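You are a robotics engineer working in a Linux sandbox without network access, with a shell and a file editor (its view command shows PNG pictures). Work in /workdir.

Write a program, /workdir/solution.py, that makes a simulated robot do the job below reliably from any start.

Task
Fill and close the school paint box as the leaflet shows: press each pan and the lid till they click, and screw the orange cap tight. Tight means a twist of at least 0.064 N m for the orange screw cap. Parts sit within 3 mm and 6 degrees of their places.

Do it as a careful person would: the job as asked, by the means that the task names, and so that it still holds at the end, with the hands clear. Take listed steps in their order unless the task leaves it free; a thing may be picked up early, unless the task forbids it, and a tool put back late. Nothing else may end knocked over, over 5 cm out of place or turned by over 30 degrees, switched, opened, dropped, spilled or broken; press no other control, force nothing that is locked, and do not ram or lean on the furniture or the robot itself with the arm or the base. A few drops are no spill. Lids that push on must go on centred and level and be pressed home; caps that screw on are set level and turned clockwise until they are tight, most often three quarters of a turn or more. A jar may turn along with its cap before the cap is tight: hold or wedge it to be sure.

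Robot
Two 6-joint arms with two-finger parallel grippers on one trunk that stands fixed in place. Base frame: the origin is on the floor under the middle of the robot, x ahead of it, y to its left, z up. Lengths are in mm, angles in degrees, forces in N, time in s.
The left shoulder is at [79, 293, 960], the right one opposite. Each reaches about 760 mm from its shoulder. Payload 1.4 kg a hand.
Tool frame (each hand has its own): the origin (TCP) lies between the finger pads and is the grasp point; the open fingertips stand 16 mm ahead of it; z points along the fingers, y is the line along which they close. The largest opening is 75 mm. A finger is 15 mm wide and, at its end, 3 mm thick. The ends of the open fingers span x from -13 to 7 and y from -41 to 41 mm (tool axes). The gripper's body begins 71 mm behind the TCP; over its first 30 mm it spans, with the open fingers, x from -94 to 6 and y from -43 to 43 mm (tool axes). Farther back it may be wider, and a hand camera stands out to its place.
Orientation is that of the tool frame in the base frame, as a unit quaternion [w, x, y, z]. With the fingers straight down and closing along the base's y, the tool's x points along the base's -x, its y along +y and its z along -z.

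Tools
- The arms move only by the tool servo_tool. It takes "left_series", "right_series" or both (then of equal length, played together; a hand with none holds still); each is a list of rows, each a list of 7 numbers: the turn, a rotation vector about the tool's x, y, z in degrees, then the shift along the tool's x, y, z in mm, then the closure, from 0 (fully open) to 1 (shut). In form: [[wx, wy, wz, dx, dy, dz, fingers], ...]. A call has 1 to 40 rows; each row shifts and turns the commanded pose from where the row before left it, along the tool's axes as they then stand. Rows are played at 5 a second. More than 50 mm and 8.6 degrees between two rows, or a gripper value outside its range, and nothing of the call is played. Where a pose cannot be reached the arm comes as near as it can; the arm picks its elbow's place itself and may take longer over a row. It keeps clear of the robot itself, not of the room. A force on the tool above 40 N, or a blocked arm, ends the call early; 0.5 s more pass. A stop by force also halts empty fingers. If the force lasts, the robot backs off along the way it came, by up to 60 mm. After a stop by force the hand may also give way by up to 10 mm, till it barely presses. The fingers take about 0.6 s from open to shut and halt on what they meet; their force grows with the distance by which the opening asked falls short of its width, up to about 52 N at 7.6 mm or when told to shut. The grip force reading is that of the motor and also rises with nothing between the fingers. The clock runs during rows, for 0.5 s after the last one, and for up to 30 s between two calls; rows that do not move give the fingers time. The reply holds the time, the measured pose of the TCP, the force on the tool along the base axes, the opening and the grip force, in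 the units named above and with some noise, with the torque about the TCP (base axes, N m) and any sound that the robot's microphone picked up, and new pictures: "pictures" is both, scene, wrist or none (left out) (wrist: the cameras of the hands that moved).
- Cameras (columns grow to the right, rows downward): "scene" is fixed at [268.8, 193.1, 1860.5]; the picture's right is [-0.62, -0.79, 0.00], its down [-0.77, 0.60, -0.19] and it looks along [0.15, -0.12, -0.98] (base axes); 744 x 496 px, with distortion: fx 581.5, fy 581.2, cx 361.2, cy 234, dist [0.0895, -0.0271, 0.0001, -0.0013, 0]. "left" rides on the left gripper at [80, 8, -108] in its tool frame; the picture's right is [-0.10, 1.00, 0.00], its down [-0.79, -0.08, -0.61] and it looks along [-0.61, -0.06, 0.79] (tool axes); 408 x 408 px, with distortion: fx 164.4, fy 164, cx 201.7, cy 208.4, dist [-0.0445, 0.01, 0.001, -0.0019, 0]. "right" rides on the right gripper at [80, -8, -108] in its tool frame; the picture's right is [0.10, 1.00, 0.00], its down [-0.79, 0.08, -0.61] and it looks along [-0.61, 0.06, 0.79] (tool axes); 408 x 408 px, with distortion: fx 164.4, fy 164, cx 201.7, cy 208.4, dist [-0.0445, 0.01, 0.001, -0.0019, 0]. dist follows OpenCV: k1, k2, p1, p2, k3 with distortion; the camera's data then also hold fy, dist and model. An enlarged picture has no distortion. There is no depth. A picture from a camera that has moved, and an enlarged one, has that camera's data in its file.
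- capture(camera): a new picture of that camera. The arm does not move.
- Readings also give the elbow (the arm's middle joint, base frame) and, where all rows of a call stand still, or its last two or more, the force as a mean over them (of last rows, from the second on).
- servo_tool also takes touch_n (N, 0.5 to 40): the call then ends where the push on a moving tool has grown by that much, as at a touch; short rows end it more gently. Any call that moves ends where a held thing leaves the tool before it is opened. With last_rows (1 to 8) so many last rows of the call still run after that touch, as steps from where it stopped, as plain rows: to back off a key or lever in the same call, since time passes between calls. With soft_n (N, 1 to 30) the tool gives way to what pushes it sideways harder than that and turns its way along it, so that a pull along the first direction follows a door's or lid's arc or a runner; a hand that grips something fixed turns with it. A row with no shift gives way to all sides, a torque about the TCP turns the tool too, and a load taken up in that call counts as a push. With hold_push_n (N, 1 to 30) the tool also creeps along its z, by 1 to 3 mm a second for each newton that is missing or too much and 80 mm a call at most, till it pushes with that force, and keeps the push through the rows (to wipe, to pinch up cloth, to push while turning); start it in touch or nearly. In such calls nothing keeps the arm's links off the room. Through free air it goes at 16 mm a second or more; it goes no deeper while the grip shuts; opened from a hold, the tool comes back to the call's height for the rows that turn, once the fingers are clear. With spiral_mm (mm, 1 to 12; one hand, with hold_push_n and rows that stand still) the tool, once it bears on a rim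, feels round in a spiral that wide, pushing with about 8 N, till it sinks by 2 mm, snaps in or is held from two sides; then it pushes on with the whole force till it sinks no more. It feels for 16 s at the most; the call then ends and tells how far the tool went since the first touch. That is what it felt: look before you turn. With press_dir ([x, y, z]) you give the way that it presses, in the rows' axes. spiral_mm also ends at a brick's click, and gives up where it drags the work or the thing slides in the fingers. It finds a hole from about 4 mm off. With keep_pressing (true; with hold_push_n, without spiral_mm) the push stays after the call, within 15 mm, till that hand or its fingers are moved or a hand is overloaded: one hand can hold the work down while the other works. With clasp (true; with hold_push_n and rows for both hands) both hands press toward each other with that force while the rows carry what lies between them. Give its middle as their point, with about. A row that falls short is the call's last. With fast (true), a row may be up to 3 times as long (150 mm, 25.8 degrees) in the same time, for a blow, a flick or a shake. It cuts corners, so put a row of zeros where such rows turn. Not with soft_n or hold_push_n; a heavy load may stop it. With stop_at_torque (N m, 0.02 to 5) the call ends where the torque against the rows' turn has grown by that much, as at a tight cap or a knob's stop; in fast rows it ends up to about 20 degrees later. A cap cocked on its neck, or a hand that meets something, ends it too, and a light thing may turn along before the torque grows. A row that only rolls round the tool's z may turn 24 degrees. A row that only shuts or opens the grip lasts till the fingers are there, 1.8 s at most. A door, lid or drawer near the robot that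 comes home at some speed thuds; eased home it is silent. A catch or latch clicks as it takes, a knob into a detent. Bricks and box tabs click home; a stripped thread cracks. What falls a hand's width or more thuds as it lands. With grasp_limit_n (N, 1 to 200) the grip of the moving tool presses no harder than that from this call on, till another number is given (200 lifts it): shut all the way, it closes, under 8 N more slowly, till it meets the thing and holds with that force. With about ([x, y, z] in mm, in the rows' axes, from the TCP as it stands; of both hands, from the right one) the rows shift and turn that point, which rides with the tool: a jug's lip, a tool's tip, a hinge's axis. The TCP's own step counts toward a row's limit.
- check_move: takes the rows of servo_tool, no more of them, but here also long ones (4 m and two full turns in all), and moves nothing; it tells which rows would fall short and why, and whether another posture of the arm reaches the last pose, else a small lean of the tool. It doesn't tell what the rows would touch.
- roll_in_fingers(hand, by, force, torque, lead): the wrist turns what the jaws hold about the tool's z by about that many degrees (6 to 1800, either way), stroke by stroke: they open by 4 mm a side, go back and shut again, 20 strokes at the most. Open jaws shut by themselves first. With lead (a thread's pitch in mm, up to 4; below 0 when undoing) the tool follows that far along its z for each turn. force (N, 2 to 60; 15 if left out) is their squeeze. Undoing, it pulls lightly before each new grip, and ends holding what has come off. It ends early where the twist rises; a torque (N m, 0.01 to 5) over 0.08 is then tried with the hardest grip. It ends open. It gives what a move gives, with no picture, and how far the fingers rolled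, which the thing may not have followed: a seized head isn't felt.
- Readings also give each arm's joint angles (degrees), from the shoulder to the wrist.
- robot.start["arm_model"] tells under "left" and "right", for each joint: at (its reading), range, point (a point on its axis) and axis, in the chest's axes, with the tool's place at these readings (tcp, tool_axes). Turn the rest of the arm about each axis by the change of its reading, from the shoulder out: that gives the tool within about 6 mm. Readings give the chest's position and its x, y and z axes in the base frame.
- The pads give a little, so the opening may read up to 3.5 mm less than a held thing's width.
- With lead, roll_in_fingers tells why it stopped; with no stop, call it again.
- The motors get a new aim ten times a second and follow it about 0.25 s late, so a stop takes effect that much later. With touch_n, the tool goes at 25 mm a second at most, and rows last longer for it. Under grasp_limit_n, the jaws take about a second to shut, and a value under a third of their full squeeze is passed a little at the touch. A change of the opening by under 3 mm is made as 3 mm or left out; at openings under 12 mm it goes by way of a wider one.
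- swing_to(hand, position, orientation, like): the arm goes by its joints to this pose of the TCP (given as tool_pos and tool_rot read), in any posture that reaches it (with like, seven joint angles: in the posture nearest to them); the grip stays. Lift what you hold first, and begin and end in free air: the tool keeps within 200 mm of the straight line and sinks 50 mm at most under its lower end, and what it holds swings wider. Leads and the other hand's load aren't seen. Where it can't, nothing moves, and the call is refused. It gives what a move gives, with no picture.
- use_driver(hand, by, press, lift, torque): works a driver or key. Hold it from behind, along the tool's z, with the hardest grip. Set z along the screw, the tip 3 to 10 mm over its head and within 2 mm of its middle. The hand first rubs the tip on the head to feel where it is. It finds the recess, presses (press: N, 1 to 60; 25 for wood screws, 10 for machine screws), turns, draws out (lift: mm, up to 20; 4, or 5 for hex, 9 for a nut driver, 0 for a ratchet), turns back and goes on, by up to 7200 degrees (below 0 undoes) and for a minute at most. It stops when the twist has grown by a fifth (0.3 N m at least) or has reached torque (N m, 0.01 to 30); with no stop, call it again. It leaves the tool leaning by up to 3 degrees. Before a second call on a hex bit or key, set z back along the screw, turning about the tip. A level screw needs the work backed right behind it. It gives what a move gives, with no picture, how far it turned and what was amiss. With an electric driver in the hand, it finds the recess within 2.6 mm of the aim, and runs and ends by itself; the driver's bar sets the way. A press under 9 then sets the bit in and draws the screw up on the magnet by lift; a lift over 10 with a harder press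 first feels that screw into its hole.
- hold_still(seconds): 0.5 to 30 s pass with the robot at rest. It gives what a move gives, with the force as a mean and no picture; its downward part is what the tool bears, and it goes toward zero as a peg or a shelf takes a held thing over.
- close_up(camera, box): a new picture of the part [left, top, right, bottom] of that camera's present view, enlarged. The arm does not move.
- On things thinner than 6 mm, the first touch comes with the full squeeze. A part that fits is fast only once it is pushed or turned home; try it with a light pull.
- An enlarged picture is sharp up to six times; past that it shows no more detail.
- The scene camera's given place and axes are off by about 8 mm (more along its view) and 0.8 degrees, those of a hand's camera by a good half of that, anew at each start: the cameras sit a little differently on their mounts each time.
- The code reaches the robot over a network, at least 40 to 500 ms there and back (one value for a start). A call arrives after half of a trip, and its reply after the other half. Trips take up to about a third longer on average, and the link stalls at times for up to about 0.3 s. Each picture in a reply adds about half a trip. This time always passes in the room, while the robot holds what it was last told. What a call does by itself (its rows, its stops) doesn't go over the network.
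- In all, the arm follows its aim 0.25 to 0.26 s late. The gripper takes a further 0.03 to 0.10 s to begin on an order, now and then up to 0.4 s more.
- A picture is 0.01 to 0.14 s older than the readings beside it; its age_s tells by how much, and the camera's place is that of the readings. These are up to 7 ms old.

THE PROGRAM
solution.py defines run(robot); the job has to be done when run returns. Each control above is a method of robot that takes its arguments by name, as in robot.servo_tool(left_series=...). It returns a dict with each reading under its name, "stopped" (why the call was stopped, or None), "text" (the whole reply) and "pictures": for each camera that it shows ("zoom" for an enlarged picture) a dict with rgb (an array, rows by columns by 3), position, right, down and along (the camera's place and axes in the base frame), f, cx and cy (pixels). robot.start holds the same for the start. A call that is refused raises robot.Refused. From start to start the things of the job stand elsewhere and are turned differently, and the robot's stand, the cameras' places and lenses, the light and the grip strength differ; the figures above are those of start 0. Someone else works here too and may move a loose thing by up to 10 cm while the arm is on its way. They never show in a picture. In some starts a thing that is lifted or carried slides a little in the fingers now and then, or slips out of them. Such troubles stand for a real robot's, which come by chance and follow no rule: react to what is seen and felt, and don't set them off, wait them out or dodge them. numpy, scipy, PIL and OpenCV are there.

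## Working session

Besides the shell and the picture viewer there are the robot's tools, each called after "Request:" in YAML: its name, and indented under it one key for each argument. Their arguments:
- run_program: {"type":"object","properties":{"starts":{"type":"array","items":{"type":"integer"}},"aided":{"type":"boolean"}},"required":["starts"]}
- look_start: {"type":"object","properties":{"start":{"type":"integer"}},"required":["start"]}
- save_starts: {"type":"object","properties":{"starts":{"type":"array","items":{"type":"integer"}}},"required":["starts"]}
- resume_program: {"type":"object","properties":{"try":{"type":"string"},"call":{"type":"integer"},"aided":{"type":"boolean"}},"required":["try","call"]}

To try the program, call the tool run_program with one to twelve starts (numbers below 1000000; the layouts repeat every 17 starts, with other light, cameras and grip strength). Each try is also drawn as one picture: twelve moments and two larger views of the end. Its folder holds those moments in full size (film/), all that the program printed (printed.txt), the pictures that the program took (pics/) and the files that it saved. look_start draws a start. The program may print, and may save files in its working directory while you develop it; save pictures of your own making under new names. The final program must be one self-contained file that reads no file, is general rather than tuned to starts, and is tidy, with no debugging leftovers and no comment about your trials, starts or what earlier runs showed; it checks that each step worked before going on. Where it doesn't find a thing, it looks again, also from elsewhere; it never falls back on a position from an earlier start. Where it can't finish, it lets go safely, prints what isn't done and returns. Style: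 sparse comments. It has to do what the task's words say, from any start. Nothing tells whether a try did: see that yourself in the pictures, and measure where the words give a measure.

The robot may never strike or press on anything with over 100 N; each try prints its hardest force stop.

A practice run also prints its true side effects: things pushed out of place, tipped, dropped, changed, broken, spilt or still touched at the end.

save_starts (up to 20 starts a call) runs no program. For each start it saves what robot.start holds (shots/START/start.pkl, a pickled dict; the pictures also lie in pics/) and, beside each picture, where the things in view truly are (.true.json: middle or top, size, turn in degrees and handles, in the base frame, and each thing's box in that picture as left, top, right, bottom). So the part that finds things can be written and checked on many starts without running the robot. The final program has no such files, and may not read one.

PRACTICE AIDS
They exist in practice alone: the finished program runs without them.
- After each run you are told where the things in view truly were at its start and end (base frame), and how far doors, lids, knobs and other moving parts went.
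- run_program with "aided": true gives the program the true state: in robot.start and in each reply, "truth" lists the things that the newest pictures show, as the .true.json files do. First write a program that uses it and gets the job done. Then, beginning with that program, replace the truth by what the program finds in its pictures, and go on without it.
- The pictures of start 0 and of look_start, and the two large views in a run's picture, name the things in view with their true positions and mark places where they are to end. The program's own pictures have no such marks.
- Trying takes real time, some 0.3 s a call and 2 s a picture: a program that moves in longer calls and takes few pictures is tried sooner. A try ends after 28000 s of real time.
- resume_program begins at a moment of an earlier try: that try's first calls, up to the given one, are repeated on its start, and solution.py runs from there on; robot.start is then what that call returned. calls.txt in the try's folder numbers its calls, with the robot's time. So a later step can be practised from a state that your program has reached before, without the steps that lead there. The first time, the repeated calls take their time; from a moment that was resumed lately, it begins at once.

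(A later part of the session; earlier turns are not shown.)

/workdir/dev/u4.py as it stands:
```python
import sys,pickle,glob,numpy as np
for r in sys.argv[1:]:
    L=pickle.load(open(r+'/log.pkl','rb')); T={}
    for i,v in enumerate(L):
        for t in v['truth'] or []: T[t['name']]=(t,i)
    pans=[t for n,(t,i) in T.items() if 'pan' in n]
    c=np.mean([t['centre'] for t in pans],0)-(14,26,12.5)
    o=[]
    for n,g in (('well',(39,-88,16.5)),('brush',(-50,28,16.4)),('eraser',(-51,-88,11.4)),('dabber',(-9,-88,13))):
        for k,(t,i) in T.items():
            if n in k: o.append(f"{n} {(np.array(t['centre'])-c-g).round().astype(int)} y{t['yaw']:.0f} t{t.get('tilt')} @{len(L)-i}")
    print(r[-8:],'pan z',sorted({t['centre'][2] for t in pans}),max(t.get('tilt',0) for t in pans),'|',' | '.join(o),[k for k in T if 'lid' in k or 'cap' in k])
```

Request:
run_program:
  starts: [207,224,241,258,217,234,212,213,214,218,220,232]
  aided: true

```text
start 207: the program ran to its end; ended at 1739 s after 1384 calls; force stops 0; side effects: none; picture: runs/040_start207/film.png
truly, at the start (base frame, mm): paint brush middle [501.0, 270.0, 764.0], turned -90.0 degrees; yellow dabber middle [402.0, 292.0, 754.0], turned 103.0 degrees; green eraser middle [483.0, 423.0, 754.0], turned 96.0 degrees; square water well middle [696.0, 47.0, 764.0], turned -44.0 degrees; white paint pan middle [582.0, -188.0, 759.0], turned -104.0 degrees; yellow paint pan middle [559.0, -279.0, 759.0], turned -170.0 degrees; orange paint pan middle [643.0, -386.0, 759.0], turned -88.0 degrees; red paint pan middle [429.0, -197.0, 759.0], turned 27.0 degrees; pink paint pan middle [399.0, -323.0, 747.0], turned -151.0 degrees; purple paint pan middle [630.0, -214.0, 759.0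], turned -34.0 degrees; blue paint pan middle [630.0, -285.0, 759.0], turned 158.0 degrees; teal paint pan middle [681.0, -312.0, 759.0], turned -117.0 degrees; green paint pan middle [476.0, -227.0, 759.0], turned -96.0 degrees; brown paint pan middle [519.0, -266.0, 759.0], turned 7.0 degrees; grey paint pan middle [423.0, -376.0, 759.0], turned -166.0 degrees; black paint pan middle [525.0, -189.0, 759.0], turned -91.0 degrees
truly, at the end (base frame, mm): paint brush middle [523.0, 17.0, 768.0], turned -90.0 degrees; yellow dabber middle [566.0, -98.0, 765.0], turned 90.0 degrees; green eraser middle [525.0, -98.0, 763.0], turned 90.0 degrees; square water well middle [615.0, -98.0, 768.0], turned 0.0 degrees; white paint pan middle [618.0, 87.0, 764.0], turned -91.0 degrees; yellow paint pan middle [618.0, 59.0, 764.0], turned 90.0 degrees; orange paint pan middle [618.0, 31.0, 764.0], turned -90.0 degrees; red paint pan middle [618.0, 3.0, 764.0], turned 90.0 degrees; pink paint pan middle [618.0, -25.0, 764.0], turned -89.0 degrees; purple paint pan middle [618.0, -53.0, 764.0], turned -90.0 degrees; blue paint pan middle [562.0, 87.0, 764.0], turned -89.0 degrees; teal paint pan middle [562.0, 59.0, 764.0], turned -90.0 degrees; green paint pan middle [562.0, 31.0, 764.0], turned -90.0 degrees; brown paint pan middle [562.0, 3.0, 764.0], turned 90.0 degrees; grey paint pan middle [562.0, -25.0, 764.0], turned -90.0 degrees; black paint pan middle [562.0, -53.0, 764.0], turned -90.0 degrees
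[340]   !! left ['follow', 'let_go', 'release'] ['heard: pop']
[477]   !! right ['grip', 'let_go', 'release'] ['right hand out of reach, approached as far as the arm can: ro
[529]  poke red pan
[548] SETBACK red pan the part does not click advance persist fit_in
[612]   !! right ['grip', 'let_go', 'release'] ["right hand out of reach, approached as far as the arm can: ro
[652]   !! right ['grip', 'let_go', 'release'] ["right hand out of reach, approached as far as the arm can: ro
[677]  inserted purple pan False [  13.4 -158.7   -3.7    0.2    0.6   56.2]
[810]  poke blue pan
done 18 cpu 73 clicks 13 mem [206, 200]

start 224: the program ran to its end; ended at 1502 s after 1194 calls; force stops 0; side effects: none; picture: runs/040_start224/film.png
truly, at the start (base frame, mm): paint brush middle [501.0, 270.0, 764.0], turned -90.0 degrees; yellow dabber middle [402.0, 292.0, 754.0], turned 103.0 degrees; green eraser middle [483.0, 423.0, 754.0], turned 96.0 degrees; square water well middle [696.0, 47.0, 764.0], turned -44.0 degrees; white paint pan middle [582.0, -188.0, 759.0], turned -104.0 degrees; yellow paint pan middle [559.0, -279.0, 759.0], turned -170.0 degrees; orange paint pan middle [643.0, -386.0, 759.0], turned -88.0 degrees; red paint pan middle [429.0, -197.0, 759.0], turned 27.0 degrees; pink paint pan middle [399.0, -323.0, 747.0], turned -151.0 degrees; purple paint pan middle [630.0, -214.0, 759.0], turned -34.0 degrees; blue paint pan middle [630.0, -285.0, 759.0], turned 158.0 degrees; teal paint pan middle [681.0, -312.0, 759.0], turned -117.0 degrees; green paint pan middle [476.0, -227.0, 759.0], turned -96.0 degrees; brown paint pan middle [519.0, -266.0, 759.0], turned 7.0 degrees; grey paint pan middle [423.0, -376.0, 759.0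], turned -166.0 degrees; black paint pan middle [525.0, -189.0, 759.0], turned -91.0 degrees
truly, at the end (base frame, mm): paint brush middle [523.0, 18.0, 768.0], turned -90.0 degrees; yellow dabber middle [568.0, -98.0, 765.0], turned 90.0 degrees; green eraser middle [526.0, -98.0, 763.0], turned 90.0 degrees; square water well middle [615.0, -98.0, 768.0], turned -91.0 degrees; white paint pan middle [619.0, 86.0, 764.0], turned 89.0 degrees; yellow paint pan middle [619.0, 58.0, 764.0], turned -90.0 degrees; orange paint pan middle [619.0, 30.0, 764.0], turned -90.0 degrees; red paint pan middle [619.0, 2.0, 764.0], turned 90.0 degrees; pink paint pan middle [619.0, -26.0, 764.0], turned -90.0 degrees; purple paint pan middle [619.0, -54.0, 764.0], turned -89.0 degrees; blue paint pan middle [563.0, 86.0, 764.0], turned 90.0 degrees; teal paint pan middle [563.0, 58.0, 764.0], turned -90.0 degrees; green paint pan middle [563.0, 30.0, 764.0], turned -90.0 degrees; brown paint pan middle [563.0, 2.0, 764.0], turned 90.0 degrees; grey paint pan middle [563.0, -26.0, 764.0], turned -90.0 degrees; black paint pan middle [563.0, -54.0, 764.0], turned -90.0 degrees
[506]   !! right ['grip', 'let_go', 'release'] ["right hand out of reach, approached as far as the arm can: ro
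[600]  poke purple pan
[880] replan
done 18 cpu 69 clicks 13 mem [206, 197]

start 241: the program ran to its end; ended at 1766 s after 1343 calls; force stops 0; side effects: none; picture: runs/040_start241/film.png
truly, at the start (base frame, mm): paint brush middle [501.0, 270.0, 764.0], turned -90.0 degrees; yellow dabber middle [402.0, 292.0, 754.0], turned 103.0 degrees; green eraser middle [483.0, 423.0, 754.0], turned 96.0 degrees; square water well middle [696.0, 47.0, 764.0], turned -44.0 degrees; white paint pan middle [582.0, -188.0, 759.0], turned -104.0 degrees; yellow paint pan middle [559.0, -279.0, 759.0], turned -170.0 degrees; orange paint pan middle [643.0, -386.0, 759.0], turned -88.0 degrees; red paint pan middle [429.0, -197.0, 759.0], turned 27.0 degrees; pink paint pan middle [399.0, -323.0, 747.0], turned -151.0 degrees; purple paint pan middle [630.0, -214.0, 759.0], turned -34.0 degrees; blue paint pan middle [630.0, -285.0, 759.0], turned 158.0 degrees; teal paint pan middle [681.0, -312.0, 759.0], turned -117.0 degrees; green paint pan middle [476.0, -227.0, 759.0], turned -96.0 degrees; brown paint pan middle [519.0, -266.0, 759.0], turned 7.0 degrees; grey paint pan middle [423.0, -376.0, 759.0], turned -166.0 degrees; black paint pan middle [525.0, -189.0, 759.0], turned -91.0 degrees
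truly, at the end (base frame, mm): paint brush middle [524.0, 16.0, 768.0], turned -90.0 degrees; yellow dabber middle [568.0, -99.0, 765.0], turned 90.0 degrees; green eraser middle [525.0, -99.0, 763.0], turned 90.0 degrees; square water well middle [615.0, -99.0, 768.0], turned -2.0 degrees; white paint pan middle [618.0, 85.0, 764.0], turned -91.0 degrees; yellow paint pan middle [618.0, 57.0, 764.0], turned -90.0 degrees; orange paint pan middle [618.0, 29.0, 764.0], turned -91.0 degrees; red paint pan middle [618.0, 1.0, 764.0], turned 90.0 degrees; pink paint pan middle [618.0, -27.0, 764.0], turned -90.0 degrees; purple paint pan middle [618.0, -55.0, 764.0], turned -90.0 degrees; blue paint pan middle [562.0, 85.0, 764.0], turned 91.0 degrees; teal paint pan middle [562.0, 57.0, 764.0], turned -90.0 degrees; green paint pan middle [562.0, 29.0, 764.0], turned -90.0 degrees; brown paint pan middle [562.0, 1.0, 764.0], turned 90.0 degrees; grey paint pan middle [562.0, -27.0, 764.0], turned -90.0 degrees; black paint pan middle [562.0, -55.0, 764.0], turned -90.0 degrees
[360]  poke white pan
[458]  poke yellow pan
[537]  poke orange pan
[748]  poke blue pan
done 18 cpu 73 clicks 13 mem [210, 197]

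start 258: the program ran to its end; ended at 2197 s after 1685 calls; force stops 0; side effects: none; picture: runs/040_start258/film.png
truly, at the start (base frame, mm): paint brush middle [501.0, 270.0, 764.0], turned -90.0 degrees; yellow dabber middle [402.0, 292.0, 754.0], turned 103.0 degrees; green eraser middle [483.0, 423.0, 754.0], turned 96.0 degrees; square water well middle [696.0, 47.0, 764.0], turned -44.0 degrees; white paint pan middle [582.0, -188.0, 759.0], turned -104.0 degrees; yellow paint pan middle [559.0, -279.0, 759.0], turned -170.0 degrees; orange paint pan middle [643.0, -386.0, 759.0], turned -88.0 degrees; red paint pan middle [429.0, -197.0, 759.0], turned 27.0 degrees; pink paint pan middle [399.0, -323.0, 747.0], turned -151.0 degrees; purple paint pan middle [630.0, -214.0, 759.0], turned -34.0 degrees; blue paint pan middle [630.0, -285.0, 759.0], turned 158.0 degrees; teal paint pan middle [681.0, -312.0, 759.0], turned -117.0 degrees; green paint pan middle [476.0, -227.0, 759.0], turned -96.0 degrees; brown paint pan middle [519.0, -266.0, 759.0], turned 7.0 degrees; grey paint pan middle [423.0, -376.0, 759.0], turned -166.0 degrees; black paint pan middle [525.0, -189.0, 759.0], turned -91.0 degrees
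truly, at the end (base frame, mm): paint brush middle [524.0, 17.0, 768.0], turned -90.0 degrees; yellow dabber middle [567.0, -99.0, 765.0], turned -90.0 degrees; green eraser middle [526.0, -99.0, 763.0], turned 90.0 degrees; square water well middle [615.0, -99.0, 768.0], turned -2.0 degrees; white paint pan middle [619.0, 85.0, 764.0], turned 89.0 degrees; yellow paint pan middle [618.0, 57.0, 764.0], turned -91.0 degrees; orange paint pan middle [618.0, 29.0, 764.0], turned -90.0 degrees; red paint pan middle [618.0, 1.0, 764.0], turned 90.0 degrees; pink paint pan middle [618.0, -27.0, 764.0], turned -89.0 degrees; purple paint pan middle [618.0, -55.0, 764.0], turned -90.0 degrees; blue paint pan middle [563.0, 85.0, 764.0], turned -90.0 degrees; teal paint pan middle [562.0, 57.0, 764.0], turned -89.0 degrees; green paint pan middle [562.0, 29.0, 764.0], turned -90.0 degrees; brown paint pan middle [562.0, 1.0, 764.0], turned 90.0 degrees; grey paint pan middle [562.0, -27.0, 764.0], turned -90.0 degrees; black paint pan middle [562.0, -55.0, 764.0], turned -90.0 degrees
[337] SETBACK white pan the part is not where it was take transfer advance
[375] SETBACK white pan the part is not where it was take transfer advance
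[829]  poke white pan
[832]   !! left ['follow', 'travel', 'poke'] ['stops so far: 2', 'stopped in row 4 (left hand): the held thing
[950]  poke yellow pan
[1071]   !! right ['grip', 'let_go', 'release'] ["right hand out of reach, approached as far as the arm can: r
[1157]   !! right ['grip', 'let_go', 'release'] ["right hand out of reach, approached as far as the arm can: r
[1289]   !! right ['grip', 'let_go', 'release'] ["right hand out of reach, approached as far as the arm can: r
done 18 cpu 85 clicks 13 mem [212, 211]

start 217: the program ran to its end; ended at 1985 s after 1239 calls; force stops 0; side effects: none; picture: runs/040_start217/film.png
truly, at the start (base frame, mm): paint brush middle [451.0, 220.0, 764.0], turned -90.0 degrees; yellow dabber middle [372.0, 340.0, 761.0], turned 51.0 degrees; green eraser middle [378.0, 155.0, 759.0], turned 143.0 degrees; square water well middle [641.0, 42.0, 764.0], turned -110.0 degrees; white paint pan middle [384.0, -327.0, 759.0], turned -155.0 degrees; yellow paint pan middle [342.0, -251.0, 747.0], turned -60.0 degrees; orange paint pan middle [598.0, -277.0, 759.0], turned -150.0 degrees; red paint pan middle [501.0, -456.0, 759.0], turned -155.0 degrees; pink paint pan middle [589.0, -486.0, 755.0], turned 12.0 degrees; purple paint pan middle [350.0, -452.0, 747.0], turned -87.0 degrees; blue paint pan middle [545.0, -377.0, 759.0], turned 18.0 degrees; teal paint pan middle [597.0, -342.0, 759.0], turned -130.0 degrees; green paint pan middle [584.0, -433.0, 759.0], turned -55.0 degrees; brown paint pan middle [451.0, -238.0, 759.0], turned -137.0 degrees; grey paint pan middle [379.0, -382.0, 759.0], turned 179.0 degrees; black paint pan middle [484.0, -371.0, 759.0], turned -172.0 degrees
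truly, at the end (base frame, mm): paint brush middle [473.0, -31.0, 768.0], turned -90.0 degrees; yellow dabber middle [518.0, -148.0, 765.0], turned 90.0 degrees; green eraser middle [475.0, -148.0, 763.0], turned 90.0 degrees; square water well middle [565.0, -148.0, 768.0], turned 179.0 degrees; white paint pan middle [568.0, 36.0, 764.0], turned -90.0 degrees; yellow paint pan middle [568.0, 8.0, 764.0], turned -90.0 degrees; orange paint pan middle [568.0, -20.0, 764.0], turned -90.0 degrees; red paint pan middle [568.0, -48.0, 764.0], turned -90.0 degrees; pink paint pan middle [568.0, -76.0, 764.0], turned 90.0 degrees; purple paint pan middle [568.0, -104.0, 764.0], turned -89.0 degrees; blue paint pan middle [512.0, 35.0, 764.0], turned 90.0 degrees; teal paint pan middle [512.0, 7.0, 764.0], turned -89.0 degrees; green paint pan middle [512.0, -21.0, 764.0], turned -89.0 degrees; brown paint pan middle [512.0, -49.0, 764.0], turned -89.0 degrees; grey paint pan middle [512.0, -77.0, 764.0], turned -90.0 degrees; black paint pan middle [512.0, -105.0, 764.0], turned -90.0 degrees
[806] SETBACK teal pan the part is not where it was take transfer advance
[890] SETBACK green pan the part is not where it was take transfer advance
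done 18 cpu 70 clicks 13 mem [208, 204]

start 234: the program ran to its end; ended at 1833 s after 1333 calls; force stops 0; side effects: none; picture: runs/040_start234/film.png
truly, at the start (base frame, mm): paint brush middle [451.0, 220.0, 764.0], turned -90.0 degrees; yellow dabber middle [372.0, 340.0, 761.0], turned 51.0 degrees; green eraser middle [378.0, 155.0, 759.0], turned 143.0 degrees; square water well middle [641.0, 42.0, 764.0], turned -110.0 degrees; white paint pan middle [384.0, -327.0, 759.0], turned -155.0 degrees; yellow paint pan middle [342.0, -251.0, 747.0], turned -60.0 degrees; orange paint pan middle [598.0, -277.0, 759.0], turned -150.0 degrees; red paint pan middle [501.0, -456.0, 759.0], turned -155.0 degrees; pink paint pan middle [589.0, -486.0, 755.0], turned 12.0 degrees; purple paint pan middle [350.0, -452.0, 747.0], turned -87.0 degrees; blue paint pan middle [545.0, -377.0, 759.0], turned 18.0 degrees; teal paint pan middle [597.0, -342.0, 759.0], turned -130.0 degrees; green paint pan middle [584.0, -433.0, 759.0], turned -55.0 degrees; brown paint pan middle [451.0, -238.0, 759.0], turned -137.0 degrees; grey paint pan middle [379.0, -382.0, 759.0], turned 179.0 degrees; black paint pan middle [484.0, -371.0, 759.0], turned -172.0 degrees
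truly, at the end (base frame, mm): paint brush middle [474.0, -32.0, 768.0], turned -90.0 degrees; yellow dabber middle [516.0, -147.0, 765.0], turned 90.0 degrees; green eraser middle [474.0, -148.0, 763.0], turned 90.0 degrees; square water well middle [565.0, -148.0, 768.0], turned 177.0 degrees; white paint pan middle [569.0, 36.0, 764.0], turned -90.0 degrees; yellow paint pan middle [569.0, 8.0, 764.0], turned -90.0 degrees; orange paint pan middle [568.0, -20.0, 764.0], turned -91.0 degrees; red paint pan middle [568.0, -48.0, 764.0], turned -90.0 degrees; pink paint pan middle [568.0, -76.0, 764.0], turned 90.0 degrees; purple paint pan middle [568.0, -104.0, 764.0], turned -90.0 degrees; blue paint pan middle [513.0, 36.0, 764.0], turned 90.0 degrees; teal paint pan middle [513.0, 8.0, 764.0], turned -91.0 degrees; green paint pan middle [512.0, -20.0, 764.0], turned 88.0 degrees; brown paint pan middle [512.0, -48.0, 764.0], turned -90.0 degrees; grey paint pan middle [512.0, -76.0, 764.0], turned -90.0 degrees; black paint pan middle [512.0, -104.0, 764.0], turned -91.0 degrees
[445]  poke orange pan
[750]  poke blue pan
[784] SETBACK teal pan the part is not where it was take transfer advance
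[856]   !! right ['follow', 'let_go', 'release'] ['heard: pop', 'stops so far: 6']
[860]  poke teal pan
[923]  poke green pan
done 18 cpu 84 clicks 13 mem [207, 202]

start 212: the program ran to its end; ended at 2112 s after 1380 calls; force stops 0; side effects: none; picture: runs/040_start212/film.png
truly, at the start (base frame, mm): paint brush middle [450.0, 320.0, 764.0], turned -90.0 degrees; yellow dabber middle [404.0, 464.0, 758.0], turned 65.0 degrees; green eraser middle [377.0, 237.0, 759.0], turned 113.0 degrees; square water well middle [407.0, 88.0, 764.0], turned -151.0 degrees; white paint pan middle [536.0, -346.0, 759.0], turned -45.0 degrees; yellow paint pan middle [355.0, -261.0, 747.0], turned 165.0 degrees; orange paint pan middle [598.0, -243.0, 759.0], turned -90.0 degrees; red paint pan middle [510.0, -145.0, 759.0], turned -90.0 degrees; pink paint pan middle [623.0, -335.0, 759.0], turned -7.0 degrees; purple paint pan middle [528.0, -220.0, 759.0], turned 85.0 degrees; blue paint pan middle [432.0, -246.0, 759.0], turned 150.0 degrees; teal paint pan middle [557.0, -266.0, 759.0], turned -180.0 degrees; green paint pan middle [343.0, -201.0, 747.0], turned 95.0 degrees; brown paint pan middle [608.0, -179.0, 759.0], turned 31.0 degrees; grey paint pan middle [351.0, -346.0, 747.0], turned -21.0 degrees; black paint pan middle [410.0, -162.0, 759.0], turned 128.0 degrees
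truly, at the end (base frame, mm): paint brush middle [474.0, 69.0, 768.0], turned -90.0 degrees; yellow dabber middle [518.0, -47.0, 765.0], turned -90.0 degrees; green eraser middle [475.0, -47.0, 763.0], turned 90.0 degrees; square water well middle [566.0, -47.0, 768.0], turned -179.0 degrees; white paint pan middle [569.0, 137.0, 764.0], turned -90.0 degrees; yellow paint pan middle [569.0, 109.0, 764.0], turned 90.0 degrees; orange paint pan middle [569.0, 81.0, 764.0], turned 90.0 degrees; red paint pan middle [569.0, 53.0, 764.0], turned -89.0 degrees; pink paint pan middle [569.0, 25.0, 764.0], turned 90.0 degrees; purple paint pan middle [569.0, -3.0, 764.0], turned 91.0 degrees; blue paint pan middle [513.0, 137.0, 764.0], turned -90.0 degrees; teal paint pan middle [513.0, 109.0, 764.0], turned -90.0 degrees; green paint pan middle [513.0, 81.0, 764.0], turned 90.0 degrees; brown paint pan middle [513.0, 53.0, 764.0], turned 90.0 degrees; grey paint pan middle [513.0, 25.0, 764.0], turned 90.0 degrees; black paint pan middle [513.0, -3.0, 764.0], turned 90.0 degrees
[744]  poke pink pan
[1121]  inserted brown pan False [  97.6 -231.2   -4.7   -0.4    0.5  -59.1]
[1219]  poke brown pan
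[1424] SETBACK water well the part may not be in its place transfer advance persist
done 18 cpu 70 clicks 13 mem [213, 202]

start 213: the program ran to its end; ended at 2051 s after 1518 calls; force stops 0; side effects: none; picture: runs/040_start213/film.png
truly, at the start (base frame, mm): paint brush middle [451.0, 270.0, 764.0], turned -90.0 degrees; yellow dabber middle [384.0, 391.0, 761.0], turned -119.0 degrees; green eraser middle [580.0, 157.0, 759.0], turned 76.0 degrees; square water well middle [381.0, 289.0, 764.0], turned 21.0 degrees; white paint pan middle [518.0, -421.0, 759.0], turned 11.0 degrees; yellow paint pan middle [352.0, -188.0, 747.0], turned -33.0 degrees; orange paint pan middle [607.0, -272.0, 759.0], turned -134.0 degrees; red paint pan middle [351.0, -415.0, 747.0], turned 17.0 degrees; pink paint pan middle [573.0, -350.0, 759.0], turned -114.0 degrees; purple paint pan middle [446.0, -216.0, 759.0], turned 89.0 degrees; blue paint pan middle [437.0, -326.0, 759.0], turned -180.0 degrees; teal paint pan middle [521.0, -370.0, 759.0], turned 6.0 degrees; green paint pan middle [547.0, -254.0, 759.0], turned 17.0 degrees; brown paint pan middle [625.0, -196.0, 759.0], turned -5.0 degrees; grey paint pan middle [498.0, -265.0, 759.0], turned -91.0 degrees; black paint pan middle [338.0, -330.0, 747.0], turned -35.0 degrees
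truly, at the end (base frame, mm): paint brush middle [473.0, 18.0, 768.0], turned -90.0 degrees; yellow dabber middle [515.0, -99.0, 765.0], turned -90.0 degrees; green eraser middle [474.0, -99.0, 763.0], turned 90.0 degrees; square water well middle [564.0, -99.0, 768.0], turned 178.0 degrees; white paint pan middle [568.0, 85.0, 764.0], turned -90.0 degrees; yellow paint pan middle [568.0, 57.0, 764.0], turned -90.0 degrees; orange paint pan middle [568.0, 29.0, 764.0], turned 90.0 degrees; red paint pan middle [568.0, 1.0, 764.0], turned 90.0 degrees; pink paint pan middle [568.0, -27.0, 764.0], turned -90.0 degrees; purple paint pan middle [568.0, -55.0, 764.0], turned -91.0 degrees; blue paint pan middle [512.0, 85.0, 764.0], turned -91.0 degrees; teal paint pan middle [512.0, 57.0, 764.0], turned 90.0 degrees; green paint pan middle [512.0, 29.0, 764.0], turned 90.0 degrees; brown paint pan middle [512.0, 1.0, 764.0], turned 89.0 degrees; grey paint pan middle [512.0, -27.0, 764.0], turned -91.0 degrees; black paint pan middle [512.0, -55.0, 764.0], turned 89.0 degrees
[410]  poke yellow pan
[436] SETBACK orange pan the part is not where it was take transfer advance
[1625]  inserted eraser False [106.2 255.6  -4.1   0.1   0.8 -14.3]
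[1798]  inserted eraser False [-74.8 -48.   -3.8   0.8   0.4 -28.8]
done 18 cpu 86 clicks 13 mem [216, 205]

start 214: the program ran to its end; ended at 2226 s after 1354 calls; force stops 0; side effects: none; picture: runs/040_start214/film.png
truly, at the start (base frame, mm): paint brush middle [450.0, 420.0, 764.0], turned -90.0 degrees; yellow dabber middle [362.0, 543.0, 758.0], turned 168.0 degrees; green eraser middle [365.0, 409.0, 758.0], turned 151.0 degrees; square water well middle [388.0, 119.0, 764.0], turned -129.0 degrees; white paint pan middle [498.0, -270.0, 759.0], turned 94.0 degrees; yellow paint pan middle [559.0, -135.0, 759.0], turned -111.0 degrees; orange paint pan middle [631.0, -55.0, 759.0], turned 60.0 degrees; red paint pan middle [347.0, -156.0, 747.0], turned 95.0 degrees; pink paint pan middle [590.0, -260.0, 759.0], turned 93.0 degrees; purple paint pan middle [602.0, -177.0, 759.0], turned 91.0 degrees; blue paint pan middle [348.0, -35.0, 747.0], turned -131.0 degrees; teal paint pan middle [556.0, -190.0, 759.0], turned 17.0 degrees; green paint pan middle [458.0, -39.0, 759.0], turned -41.0 degrees; brown paint pan middle [528.0, -60.0, 759.0], turned 54.0 degrees; grey paint pan middle [477.0, -196.0, 759.0], turned 57.0 degrees; black paint pan middle [371.0, -218.0, 759.0], turned 151.0 degrees
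truly, at the end (base frame, mm): paint brush middle [473.0, 168.0, 768.0], turned -90.0 degrees; yellow dabber middle [518.0, 52.0, 765.0], turned 89.0 degrees; green eraser middle [476.0, 52.0, 763.0], turned 90.0 degrees; square water well middle [566.0, 53.0, 768.0], turned 88.0 degrees; white paint pan middle [569.0, 237.0, 764.0], turned 90.0 degrees; yellow paint pan middle [569.0, 209.0, 764.0], turned 90.0 degrees; orange paint pan middle [569.0, 181.0, 764.0], turned -90.0 degrees; red paint pan middle [569.0, 153.0, 764.0], turned 90.0 degrees; pink paint pan middle [569.0, 125.0, 764.0], turned 90.0 degrees; purple paint pan middle [569.0, 97.0, 764.0], turned 90.0 degrees; blue paint pan middle [513.0, 237.0, 764.0], turned -90.0 degrees; teal paint pan middle [513.0, 209.0, 764.0], turned 90.0 degrees; green paint pan middle [513.0, 181.0, 764.0], turned -90.0 degrees; brown paint pan middle [513.0, 153.0, 764.0], turned -90.0 degrees; grey paint pan middle [513.0, 125.0, 764.0], turned 90.0 degrees; black paint pan middle [513.0, 97.0, 764.0], turned 90.0 degrees
[452] SETBACK yellow pan the part is not where it was take transfer advance
[1191]  poke green pan
[1534] SETBACK water well the part may not be in its place transfer advance persist
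done 18 cpu 72 clicks 13 mem [212, 205]

start 218: the program ran to its end; ended at 2810 s after 1774 calls; force stops 0; side effects: none; picture: runs/040_start218/film.png
truly, at the start (base frame, mm): paint brush middle [501.0, 320.0, 764.0], turned -90.0 degrees; yellow dabber middle [442.0, 462.0, 758.0], turned -90.0 degrees; green eraser middle [442.0, 295.0, 759.0], turned -106.0 degrees; square water well middle [373.0, 383.0, 752.0], turned 103.0 degrees; white paint pan middle [671.0, -247.0, 759.0], turned -131.0 degrees; yellow paint pan middle [401.0, -217.0, 751.0], turned 169.0 degrees; orange paint pan middle [396.0, -275.0, 751.0], turned -139.0 degrees; red paint pan middle [628.0, -373.0, 759.0], turned 90.0 degrees; pink paint pan middle [537.0, -281.0, 759.0], turned 58.0 degrees; purple paint pan middle [389.0, -343.0, 747.0], turned 70.0 degrees; blue paint pan middle [619.0, -270.0, 759.0], turned 34.0 degrees; teal paint pan middle [649.0, -194.0, 759.0], turned -152.0 degrees; green paint pan middle [542.0, -139.0, 759.0], turned 92.0 degrees; brown paint pan middle [579.0, -387.0, 754.0], turned 161.0 degrees; grey paint pan middle [593.0, -156.0, 759.0], turned -170.0 degrees; black paint pan middle [462.0, -255.0, 759.0], turned -118.0 degrees
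truly, at the end (base frame, mm): paint brush middle [523.0, 69.0, 768.0], turned -90.0 degrees; yellow dabber middle [567.0, -48.0, 765.0], turned 90.0 degrees; green eraser middle [526.0, -48.0, 763.0], turned -90.0 degrees; square water well middle [615.0, -48.0, 768.0], turned 179.0 degrees; white paint pan middle [618.0, 136.0, 764.0], turned -91.0 degrees; yellow paint pan middle [618.0, 108.0, 764.0], turned 89.0 degrees; orange paint pan middle [618.0, 80.0, 764.0], turned 90.0 degrees; red paint pan middle [618.0, 52.0, 764.0], turned 90.0 degrees; pink paint pan middle [618.0, 24.0, 764.0], turned 91.0 degrees; purple paint pan middle [618.0, -4.0, 764.0], turned 91.0 degrees; blue paint pan middle [562.0, 137.0, 764.0], turned 90.0 degrees; teal paint pan middle [562.0, 109.0, 764.0], turned -90.0 degrees; green paint pan middle [562.0, 81.0, 764.0], turned 90.0 degrees; brown paint pan middle [562.0, 53.0, 764.0], turned -90.0 degrees; grey paint pan middle [562.0, 25.0, 764.0], turned -90.0 degrees; black paint pan middle [562.0, -3.0, 764.0], turned -90.0 degrees
[540]  inserted yellow pan False [-170.5 -178.6   -3.1    0.4    0.6   15.4]
[618]   !! left ['grip', 'let_go', 'release'] ["left hand out of reach, approached as far as the arm can: row 
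[684]  poke orange pan
[872]  poke red pan
[893] SETBACK red pan the part does not click advance persist fit_in
[976]   !! left ['grip', 'let_go', 'release'] ["left hand out of reach, approached as far as the arm can: row 
[980]  poke red pan
[1002] SETBACK red pan the part does not click advance persist fit_in
done 18 cpu 84 clicks 13 mem [213, 208]

start 220: the program ran to its end; ended at 1803 s after 1337 calls; force stops 0; side effects: none; picture: runs/040_start220/film.png
truly, at the start (base frame, mm): paint brush middle [401.0, 370.0, 764.0], turned -90.0 degrees; yellow dabber middle [304.0, 462.0, 756.0], turned 26.0 degrees; green eraser middle [350.0, 523.0, 754.0], turned 110.0 degrees; square water well middle [361.0, 328.0, 764.0], turned 13.0 degrees; white paint pan middle [423.0, -240.0, 759.0], turned -155.0 degrees; yellow paint pan middle [578.0, -270.0, 759.0], turned 11.0 degrees; orange paint pan middle [465.0, -89.0, 759.0], turned -38.0 degrees; red paint pan middle [338.0, -86.0, 759.0], turned -59.0 degrees; pink paint pan middle [477.0, -237.0, 759.0], turned -26.0 degrees; purple paint pan middle [401.0, -100.0, 759.0], turned 129.0 degrees; blue paint pan middle [294.0, -299.0, 747.0], turned 43.0 degrees; teal paint pan middle [530.0, -298.0, 759.0], turned 86.0 degrees; green paint pan middle [577.0, -331.0, 757.0], turned 158.0 degrees; brown paint pan middle [515.0, -108.0, 759.0], turned -145.0 degrees; grey paint pan middle [381.0, -318.0, 759.0], turned -69.0 degrees; black paint pan middle [323.0, -246.0, 759.0], turned -31.0 degrees
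truly, at the end (base frame, mm): paint brush middle [423.0, 117.0, 768.0], turned -90.0 degrees; yellow dabber middle [468.0, 1.0, 765.0], turned -90.0 degrees; green eraser middle [427.0, 1.0, 763.0], turned -90.0 degrees; square water well middle [516.0, 2.0, 768.0], turned 88.0 degrees; white paint pan middle [518.0, 186.0, 764.0], turned 90.0 degrees; yellow paint pan middle [518.0, 158.0, 764.0], turned -90.0 degrees; orange paint pan middle [518.0, 130.0, 764.0], turned -90.0 degrees; red paint pan middle [518.0, 102.0, 764.0], turned -90.0 degrees; pink paint pan middle [518.0, 74.0, 764.0], turned -89.0 degrees; purple paint pan middle [518.0, 46.0, 764.0], turned 90.0 degrees; blue paint pan middle [462.0, 186.0, 764.0], turned 91.0 degrees; teal paint pan middle [462.0, 158.0, 764.0], turned 90.0 degrees; green paint pan middle [462.0, 130.0, 764.0], turned -90.0 degrees; brown paint pan middle [462.0, 102.0, 764.0], turned -90.0 degrees; grey paint pan middle [462.0, 74.0, 764.0], turned 90.0 degrees; black paint pan middle [462.0, 46.0, 764.0], turned 90.0 degrees
[1570]   !! left ['follow', 'slide', 'take'] ["left hand out of reach, approached as far as the arm can: row 2
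[1571]   !! left ['follow', 'settle', 'take'] ["left hand out of reach, approached as far as the arm can: row 
[1571] SETBACK dabber out of reach follow settle take
[1638] SETBACK dabber the part may not be in its place transfer advance persist
done 18 cpu 69 clicks 13 mem [210, 200]

start 232: the program ran to its end; ended at 2430 s after 1520 calls; force stops 0; side effects: none; picture: runs/040_start232/film.png
truly, at the start (base frame, mm): paint brush middle [500.0, 370.0, 764.0], turned -90.0 degrees; yellow dabber middle [411.0, 444.0, 758.0], turned -16.0 degrees; green eraser middle [426.0, 326.0, 759.0], turned -139.0 degrees; square water well middle [471.0, 257.0, 764.0], turned -72.0 degrees; white paint pan middle [669.0, -365.0, 747.0], turned -91.0 degrees; yellow paint pan middle [508.0, -217.0, 759.0], turned -42.0 degrees; orange paint pan middle [508.0, -292.0, 759.0], turned 4.0 degrees; red paint pan middle [410.0, -154.0, 754.0], turned 90.0 degrees; pink paint pan middle [652.0, -228.0, 759.0], turned 76.0 degrees; purple paint pan middle [506.0, -122.0, 759.0], turned 2.0 degrees; blue paint pan middle [557.0, -102.0, 759.0], turned 92.0 degrees; teal paint pan middle [398.0, -307.0, 751.0], turned 135.0 degrees; green paint pan middle [394.0, -103.0, 747.0], turned -97.0 degrees; brown paint pan middle [602.0, -140.0, 759.0], turned -177.0 degrees; grey paint pan middle [586.0, -240.0, 759.0], turned 62.0 degrees; black paint pan middle [427.0, -232.0, 759.0], turned 135.0 degrees
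truly, at the end (base frame, mm): paint brush middle [524.0, 118.0, 768.0], turned -90.0 degrees; yellow dabber middle [567.0, 4.0, 765.0], turned -90.0 degrees; green eraser middle [525.0, 4.0, 763.0], turned -90.0 degrees; square water well middle [616.0, 2.0, 768.0], turned 0.0 degrees; white paint pan middle [619.0, 187.0, 764.0], turned 89.0 degrees; yellow paint pan middle [619.0, 159.0, 764.0], turned 90.0 degrees; orange paint pan middle [619.0, 131.0, 764.0], turned -90.0 degrees; red paint pan middle [619.0, 103.0, 764.0], turned -90.0 degrees; pink paint pan middle [619.0, 75.0, 764.0], turned 90.0 degrees; purple paint pan middle [619.0, 47.0, 764.0], turned -91.0 degrees; blue paint pan middle [563.0, 187.0, 764.0], turned 90.0 degrees; teal paint pan middle [563.0, 159.0, 764.0], turned 90.0 degrees; green paint pan middle [563.0, 131.0, 764.0], turned -91.0 degrees; brown paint pan middle [563.0, 103.0, 764.0], turned -90.0 degrees; grey paint pan middle [563.0, 75.0, 764.0], turned 90.0 degrees; black paint pan middle [563.0, 47.0, 764.0], turned 90.0 degrees

done 18 cpu 75 clicks 13 mem [217, 217]
```

```bash
cd /workdir && python dev/u4.py runs/040*; f(){ awk -F'[[|]' -v a=$2 -v b=$3 '$2>=a && $2<=b' runs/$1/trace.txt | grep -v 'box [lr] \|hold \|slid' | cut -c1-${4:-200}; }; f 040_start207 325 350; echo; f 040_start207 465 560 300; echo; f 040_start258 800 870
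```

```text
start207 pan z [764.0] 0 | well [ 1 -1  0] y0 t0 @1 | brush [-3 -2  0] y-90 t15 @1 | eraser [ 1 -1  0] y90 t0 @1 | dabber [-1 -1  0] y90 t0 @1 []
start212 pan z [764.0] 0 | well [-1  0  0] y-179 t0 @1 | brush [-3  0  0] y-90 t15 @1 | eraser [-1  0  0] y90 t0 @1 | dabber [0 0 0] y-90 t0 @1 []
start213 pan z [764.0] 0 | well [0 0 0] y178 t0 @1 | brush [-3  1  0] y-90 t15 @1 | eraser [-1  0  0] y90 t0 @1 | dabber [-1  0  0] y-90 t0 @1 []
start214 pan z [764.0] 0 | well [0 0 0] y88 t0 @1 | brush [-4 -1  0] y-90 t15 @1 | eraser [ 0 -1  0] y90 t0 @1 | dabber [ 0 -1  0] y89 t0 @1 []
start217 pan z [764.0] 0 | well [0 0 0] y179 t0 @1 | brush [-3  2  0] y-90 t15 @1 | eraser [0 0 0] y90 t0 @1 | dabber [1 0 0] y90 t0 @1 []
start218 pan z [764.0] 0 | well [ 0 -1  0] y179 t0 @1 | brush [-3  0  0] y-90 t15 @1 | eraser [ 1 -1  0] y-90 t0 @1 | dabber [ 0 -1  0] y90 t0 @1 []
start220 pan z [764.0] 0 | well [1 0 0] y88 t0 @1 | brush [-3 -1  0] y-90 t15 @1 | eraser [ 2 -1  0] y-90 t0 @1 | dabber [1 0 0] y-90 t0 @1 []
start224 pan z [764.0] 0 | well [ 0 -1  0] y-91 t0 @1 | brush [-4 -1  0] y-90 t15 @1 | eraser [ 0 -1  0] y90 t0 @1 | dabber [ 0 -1  0] y90 t0 @1 []
start232 pan z [764.0] 0 | well [ 0 -1  0] y0 t0 @1 | brush [-3 -1  0] y-90 t15 @1 | eraser [-1  1  0] y-90 t0 @1 | dabber [-1  1  0] y-90 t0 @1 []
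start234 pan z [764.0] 0 | well [0 0 0] y177 t0 @1 | brush [-2  0  0] y-90 t15 @1 | eraser [-1  0  0] y90 t0 @1 | dabber [-1  0  0] y90 t0 @1 []
start241 pan z [764.0] 0 | well [0 0 0] y-2 t0 @1 | brush [-3 -1  0] y-90 t15 @1 | eraser [-1  0  0] y90 t0 @1 | dabber [1 0 0] y90 t0 @1 []
start258 pan z [764.0] 0 | well [0 0 0] y-2 t0 @1 | brush [-3  0  0] y-90 t15 @1 | eraser [0 0 0] y90 t0 @1 | dabber [0 0 0] y-90 t0 @1 []
[327|96]   offset line_up [-0.   0.6  3.   0.2  1.6 -0.1] F [-1.7  1.6 -0.3]
[330|98]   offset line_up [-0.6  0.9 -1.4 -0.1  1.   0. ] F [ 0.  -0.3  0.1]
[335|100]   offset feel_in [-0.7 -0.1 -1.1 -0.1  0.3 -0.2] F [-0.5 -0.3  2.8]
[338|100]   !! left ['follow', 'press', 'insert'] ['heard: snap']
[338|100]   pressed clicks 1 [-0.2  0.1 15.5] [ -3. -13.  -4.]
[338|100]   let_go 29.0 [-0.2  0.1 15.5] [ -3. -13.  -4.] at [31.1 95.7 23.3] yaw 0 w 20.8
[340|100] **   !! left ['follow', 'let_go', 'release'] ['heard: pop']
[341|100]   !! left ['grip', 'let_go', 'release'] ['heard: snap']
[344|100]  inserted white pan True [0. 0. 0. 0. 0. 0.]
[344|100] ===== yellow pan cpu 26 [185, 172]
[344|100] plan right at [ -15.9 -269.7    9.2] w 22.0 tilt 0 cost 11.1 g [ 0.   0.  13.4] askew 0 margin 17

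[467|135]   offset feel_in [-0.3 -0.3 -3.2 -0.1  0.2 -0.1] F [-1.8 -0.7  0.9]
[471|137]   offset feel_in [-0.4 -0.3 -1.4 -0.   0.1 -0.1] F [-1.  -0.2  0.1]
[475|137]   !! right ['follow', 'press', 'insert'] ['heard: snap', 'stops so far: 1', 'stopped in row 4 (right hand): the arm was blocked; the commanded pose is now the measured one']
[475|137]   pressed clicks 3 [-5.4 -3.2  0.3] [ 6.  4. -1.]
[475|137]   let_go 25.5 [-5.4 -3.2  0.3] [ 6.  4. -1.] at [37.3 40.6 28.2] yaw 0 w 20.8
[477|137] **   !! right ['grip', 'let_go', 'release'] ['right hand out of reach, approached as far as the arm can: row 1 (row 1: the arm is stretched; short by 0.0 mm and 3.0 degrees)', 'stops so far: 1']
[480|137]  inserted orange pan True [0. 0. 0. 0. 0. 0.]
[480|137] ===== red pan cpu 30 [185, 174]
[480|137] plan right at [-145.7 -187.4    8.1] w 22.0 tilt 45 cost 8.8 g [ 0.   8.1 14.5] askew 0 margin 17
[484|138]    track find<take 0.99 76 [-1.2 -0.3  0.4  0.4  0.2  0. ] open 35.8
[487|139]    track find<take 0.94 76 [ 0.1 -0.4 -0.1 -0.  -0.1  0. ] open 35.8
[490|140]    track find<take 0.92 67 [-0.3  0.9  0.1 -0.5  0.5 -0.5] open 35.8
[494|141]    track find<take 0.79 76 [-0.3  0.5  0.3  0.2 -0.5  0.5] open 35.8
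[498|142]  taken 20.8 paint [75. 26. 27.]
[498|142]  bring insert [42.  12.  41.5] tilt 45 up [0. 0. 1.]
[506|146]   offset line_up [ 0.4 -0.5  2.1 -0.1 -0.4  0.1] F [-6.4 -4.1  0.8]
[509|148]   offset line_up [ 0.7  0.4  2.6  0.2 -0.4  0.2] F [1.  1.2 0.4]
[512|150]   offset line_up [ 0.5  0.4 -0.2  0.2  0.  -0.2] F [0.9 0.2 0.2]
[515|152]   offset feel_in [-0.1 -0.  -1.6  0.   0.3 -0.2] F [-0.5 -0.6  1.3]
[519|152]   !! right ['follow', 'press', 'insert'] ['stops so far: 2', 'stopped in row 4 (right hand): the arm was blocked (hand on something outside); the commanded pose is now the measured one']
[521|152]   !! right ['follow', 'press', 'insert'] ['stops so far: 3', 'stopped in row 7 (right hand): the arm was blocked (hand on something outside); the commanded pose is now the measured one']
[523|152]   !! right ['follow', 'press', 'insert'] ['stops so far: 4', 'stopped in row 8 (right hand): the arm was blocked (hand on something outside); the commanded pose is now the measured one']
[523|152]   pressed clicks 3 [-7.9 -5.7  2.2] [ 2. -9. -6.]
[523|152]   let_go 32.0 [-7.9 -5.7  2.2] [ 2. -9. -6.] at [33.7 14.1 25.9] yaw 1 w 20.8
[529|152]  inserted red pan True [0. 0. 0. 0. 0. 0.]
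[529|152] **  poke red pan
[541|153]   !! right ['follow', 'press', 'poke'] ['stops so far: 5', 'stopped in row 4 (right hand): the arm was blocked; the commanded pose is now the measured one']
[543|153]   !! right ['follow', 'press', 'poke'] ['stops so far: 6', 'stopped in row 7 (right hand): the arm was blocked; the commanded pose is now the measured one']
[545|153]   !! right ['follow', 'press', 'poke'] ['stops so far: 7', 'stopped in row 8 (right hand): the arm was blocked; the commanded pose is now the measured one']
[545|153]   pressed clicks 3 [-7.6 -3.7  2. ] [-3. -1.  1.]
[548|153] ** SETBACK red pan the part does not click advance persist fit_in
[549|153]  look_again pan [42.  12.  12.5]

[803|181]  taken 21.0 paint [85. 83. 84.]
[803|181]  bring insert [42.  96.  41.5] tilt 38 up [0. 0. 1.]
[812|185]   offset line_up [ 0.1 -0.1  1.2 -0.1  0.5 -0.2] F [-1.6  0.4  0.4]
[816|187]   offset feel_in [-1.   0.1 -1.  -0.2  0.5 -0.4] F [-2.6  0.7  1.3]
[821|187]   !! left ['follow', 'press', 'insert'] ['stops so far: 1', 'stopped in row 3 (left hand): the arm was blocked (hand on something outside); the commanded pose is now the measured one']
[823|187]   !! left ['follow', 'press', 'insert'] ['stops so far: 2', 'stopped in row 7 (left hand): the arm was blocked (hand on something outside); the commanded pose is now the measured one']
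[823|187]   pressed clicks 0 [-5.5  2.7  0.8] [ 3. -4. -1.]
[823|187]   let_go 32.0 [-5.5  2.7  0.8] [ 3. -4. -1.] at [34.7 95.2 29. ] yaw 0 w 21.0
[829|187]  inserted white pan True [0. 0. 0. 0. 0. 0.]
[829|187] **  poke white pan
[832|187] **   !! left ['follow', 'travel', 'poke'] ['stops so far: 2', 'stopped in row 4 (left hand): the held thing left the tool; the commanded pose is now the measured one']
[846|188]   !! left ['follow', 'press', 'poke'] ['stops so far: 3', 'stopped in row 4 (left hand): the arm was blocked (hand on something outside); the commanded pose is now the measured one']
[848|188]   !! left ['follow', 'press', 'poke'] ['heard: snap', 'stops so far: 4', 'stopped in row 6 (left hand): the arm was blocked (hand on something outside); the commanded pose is now the measure
[848|188]   pressed clicks 1 [-0.8  0.8  1.8] [-4. -7.  2.]
[851|188] ===== yellow pan cpu 41 [185, 175]
[851|188] plan right at [ -16.6 -269.5    9.3] w 22.0 tilt 0 cost 11.0 g [ 0.   0.  13.4] askew 0 margin 20
[862|189]    track find<take 0.98 84 [-0.7  0.6 -0.1  0.4 -0.3  0.2] open 36.1
[865|190]    track find<take 0.95 84 [ 0.   0.8 -0.9 -0.1  0.   0. ] open 36.1
[867|191]    track find<take 0.95 76 [ 0.1  0.1 -0.6 -0.5  0.1  0.1] open 36.1
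```

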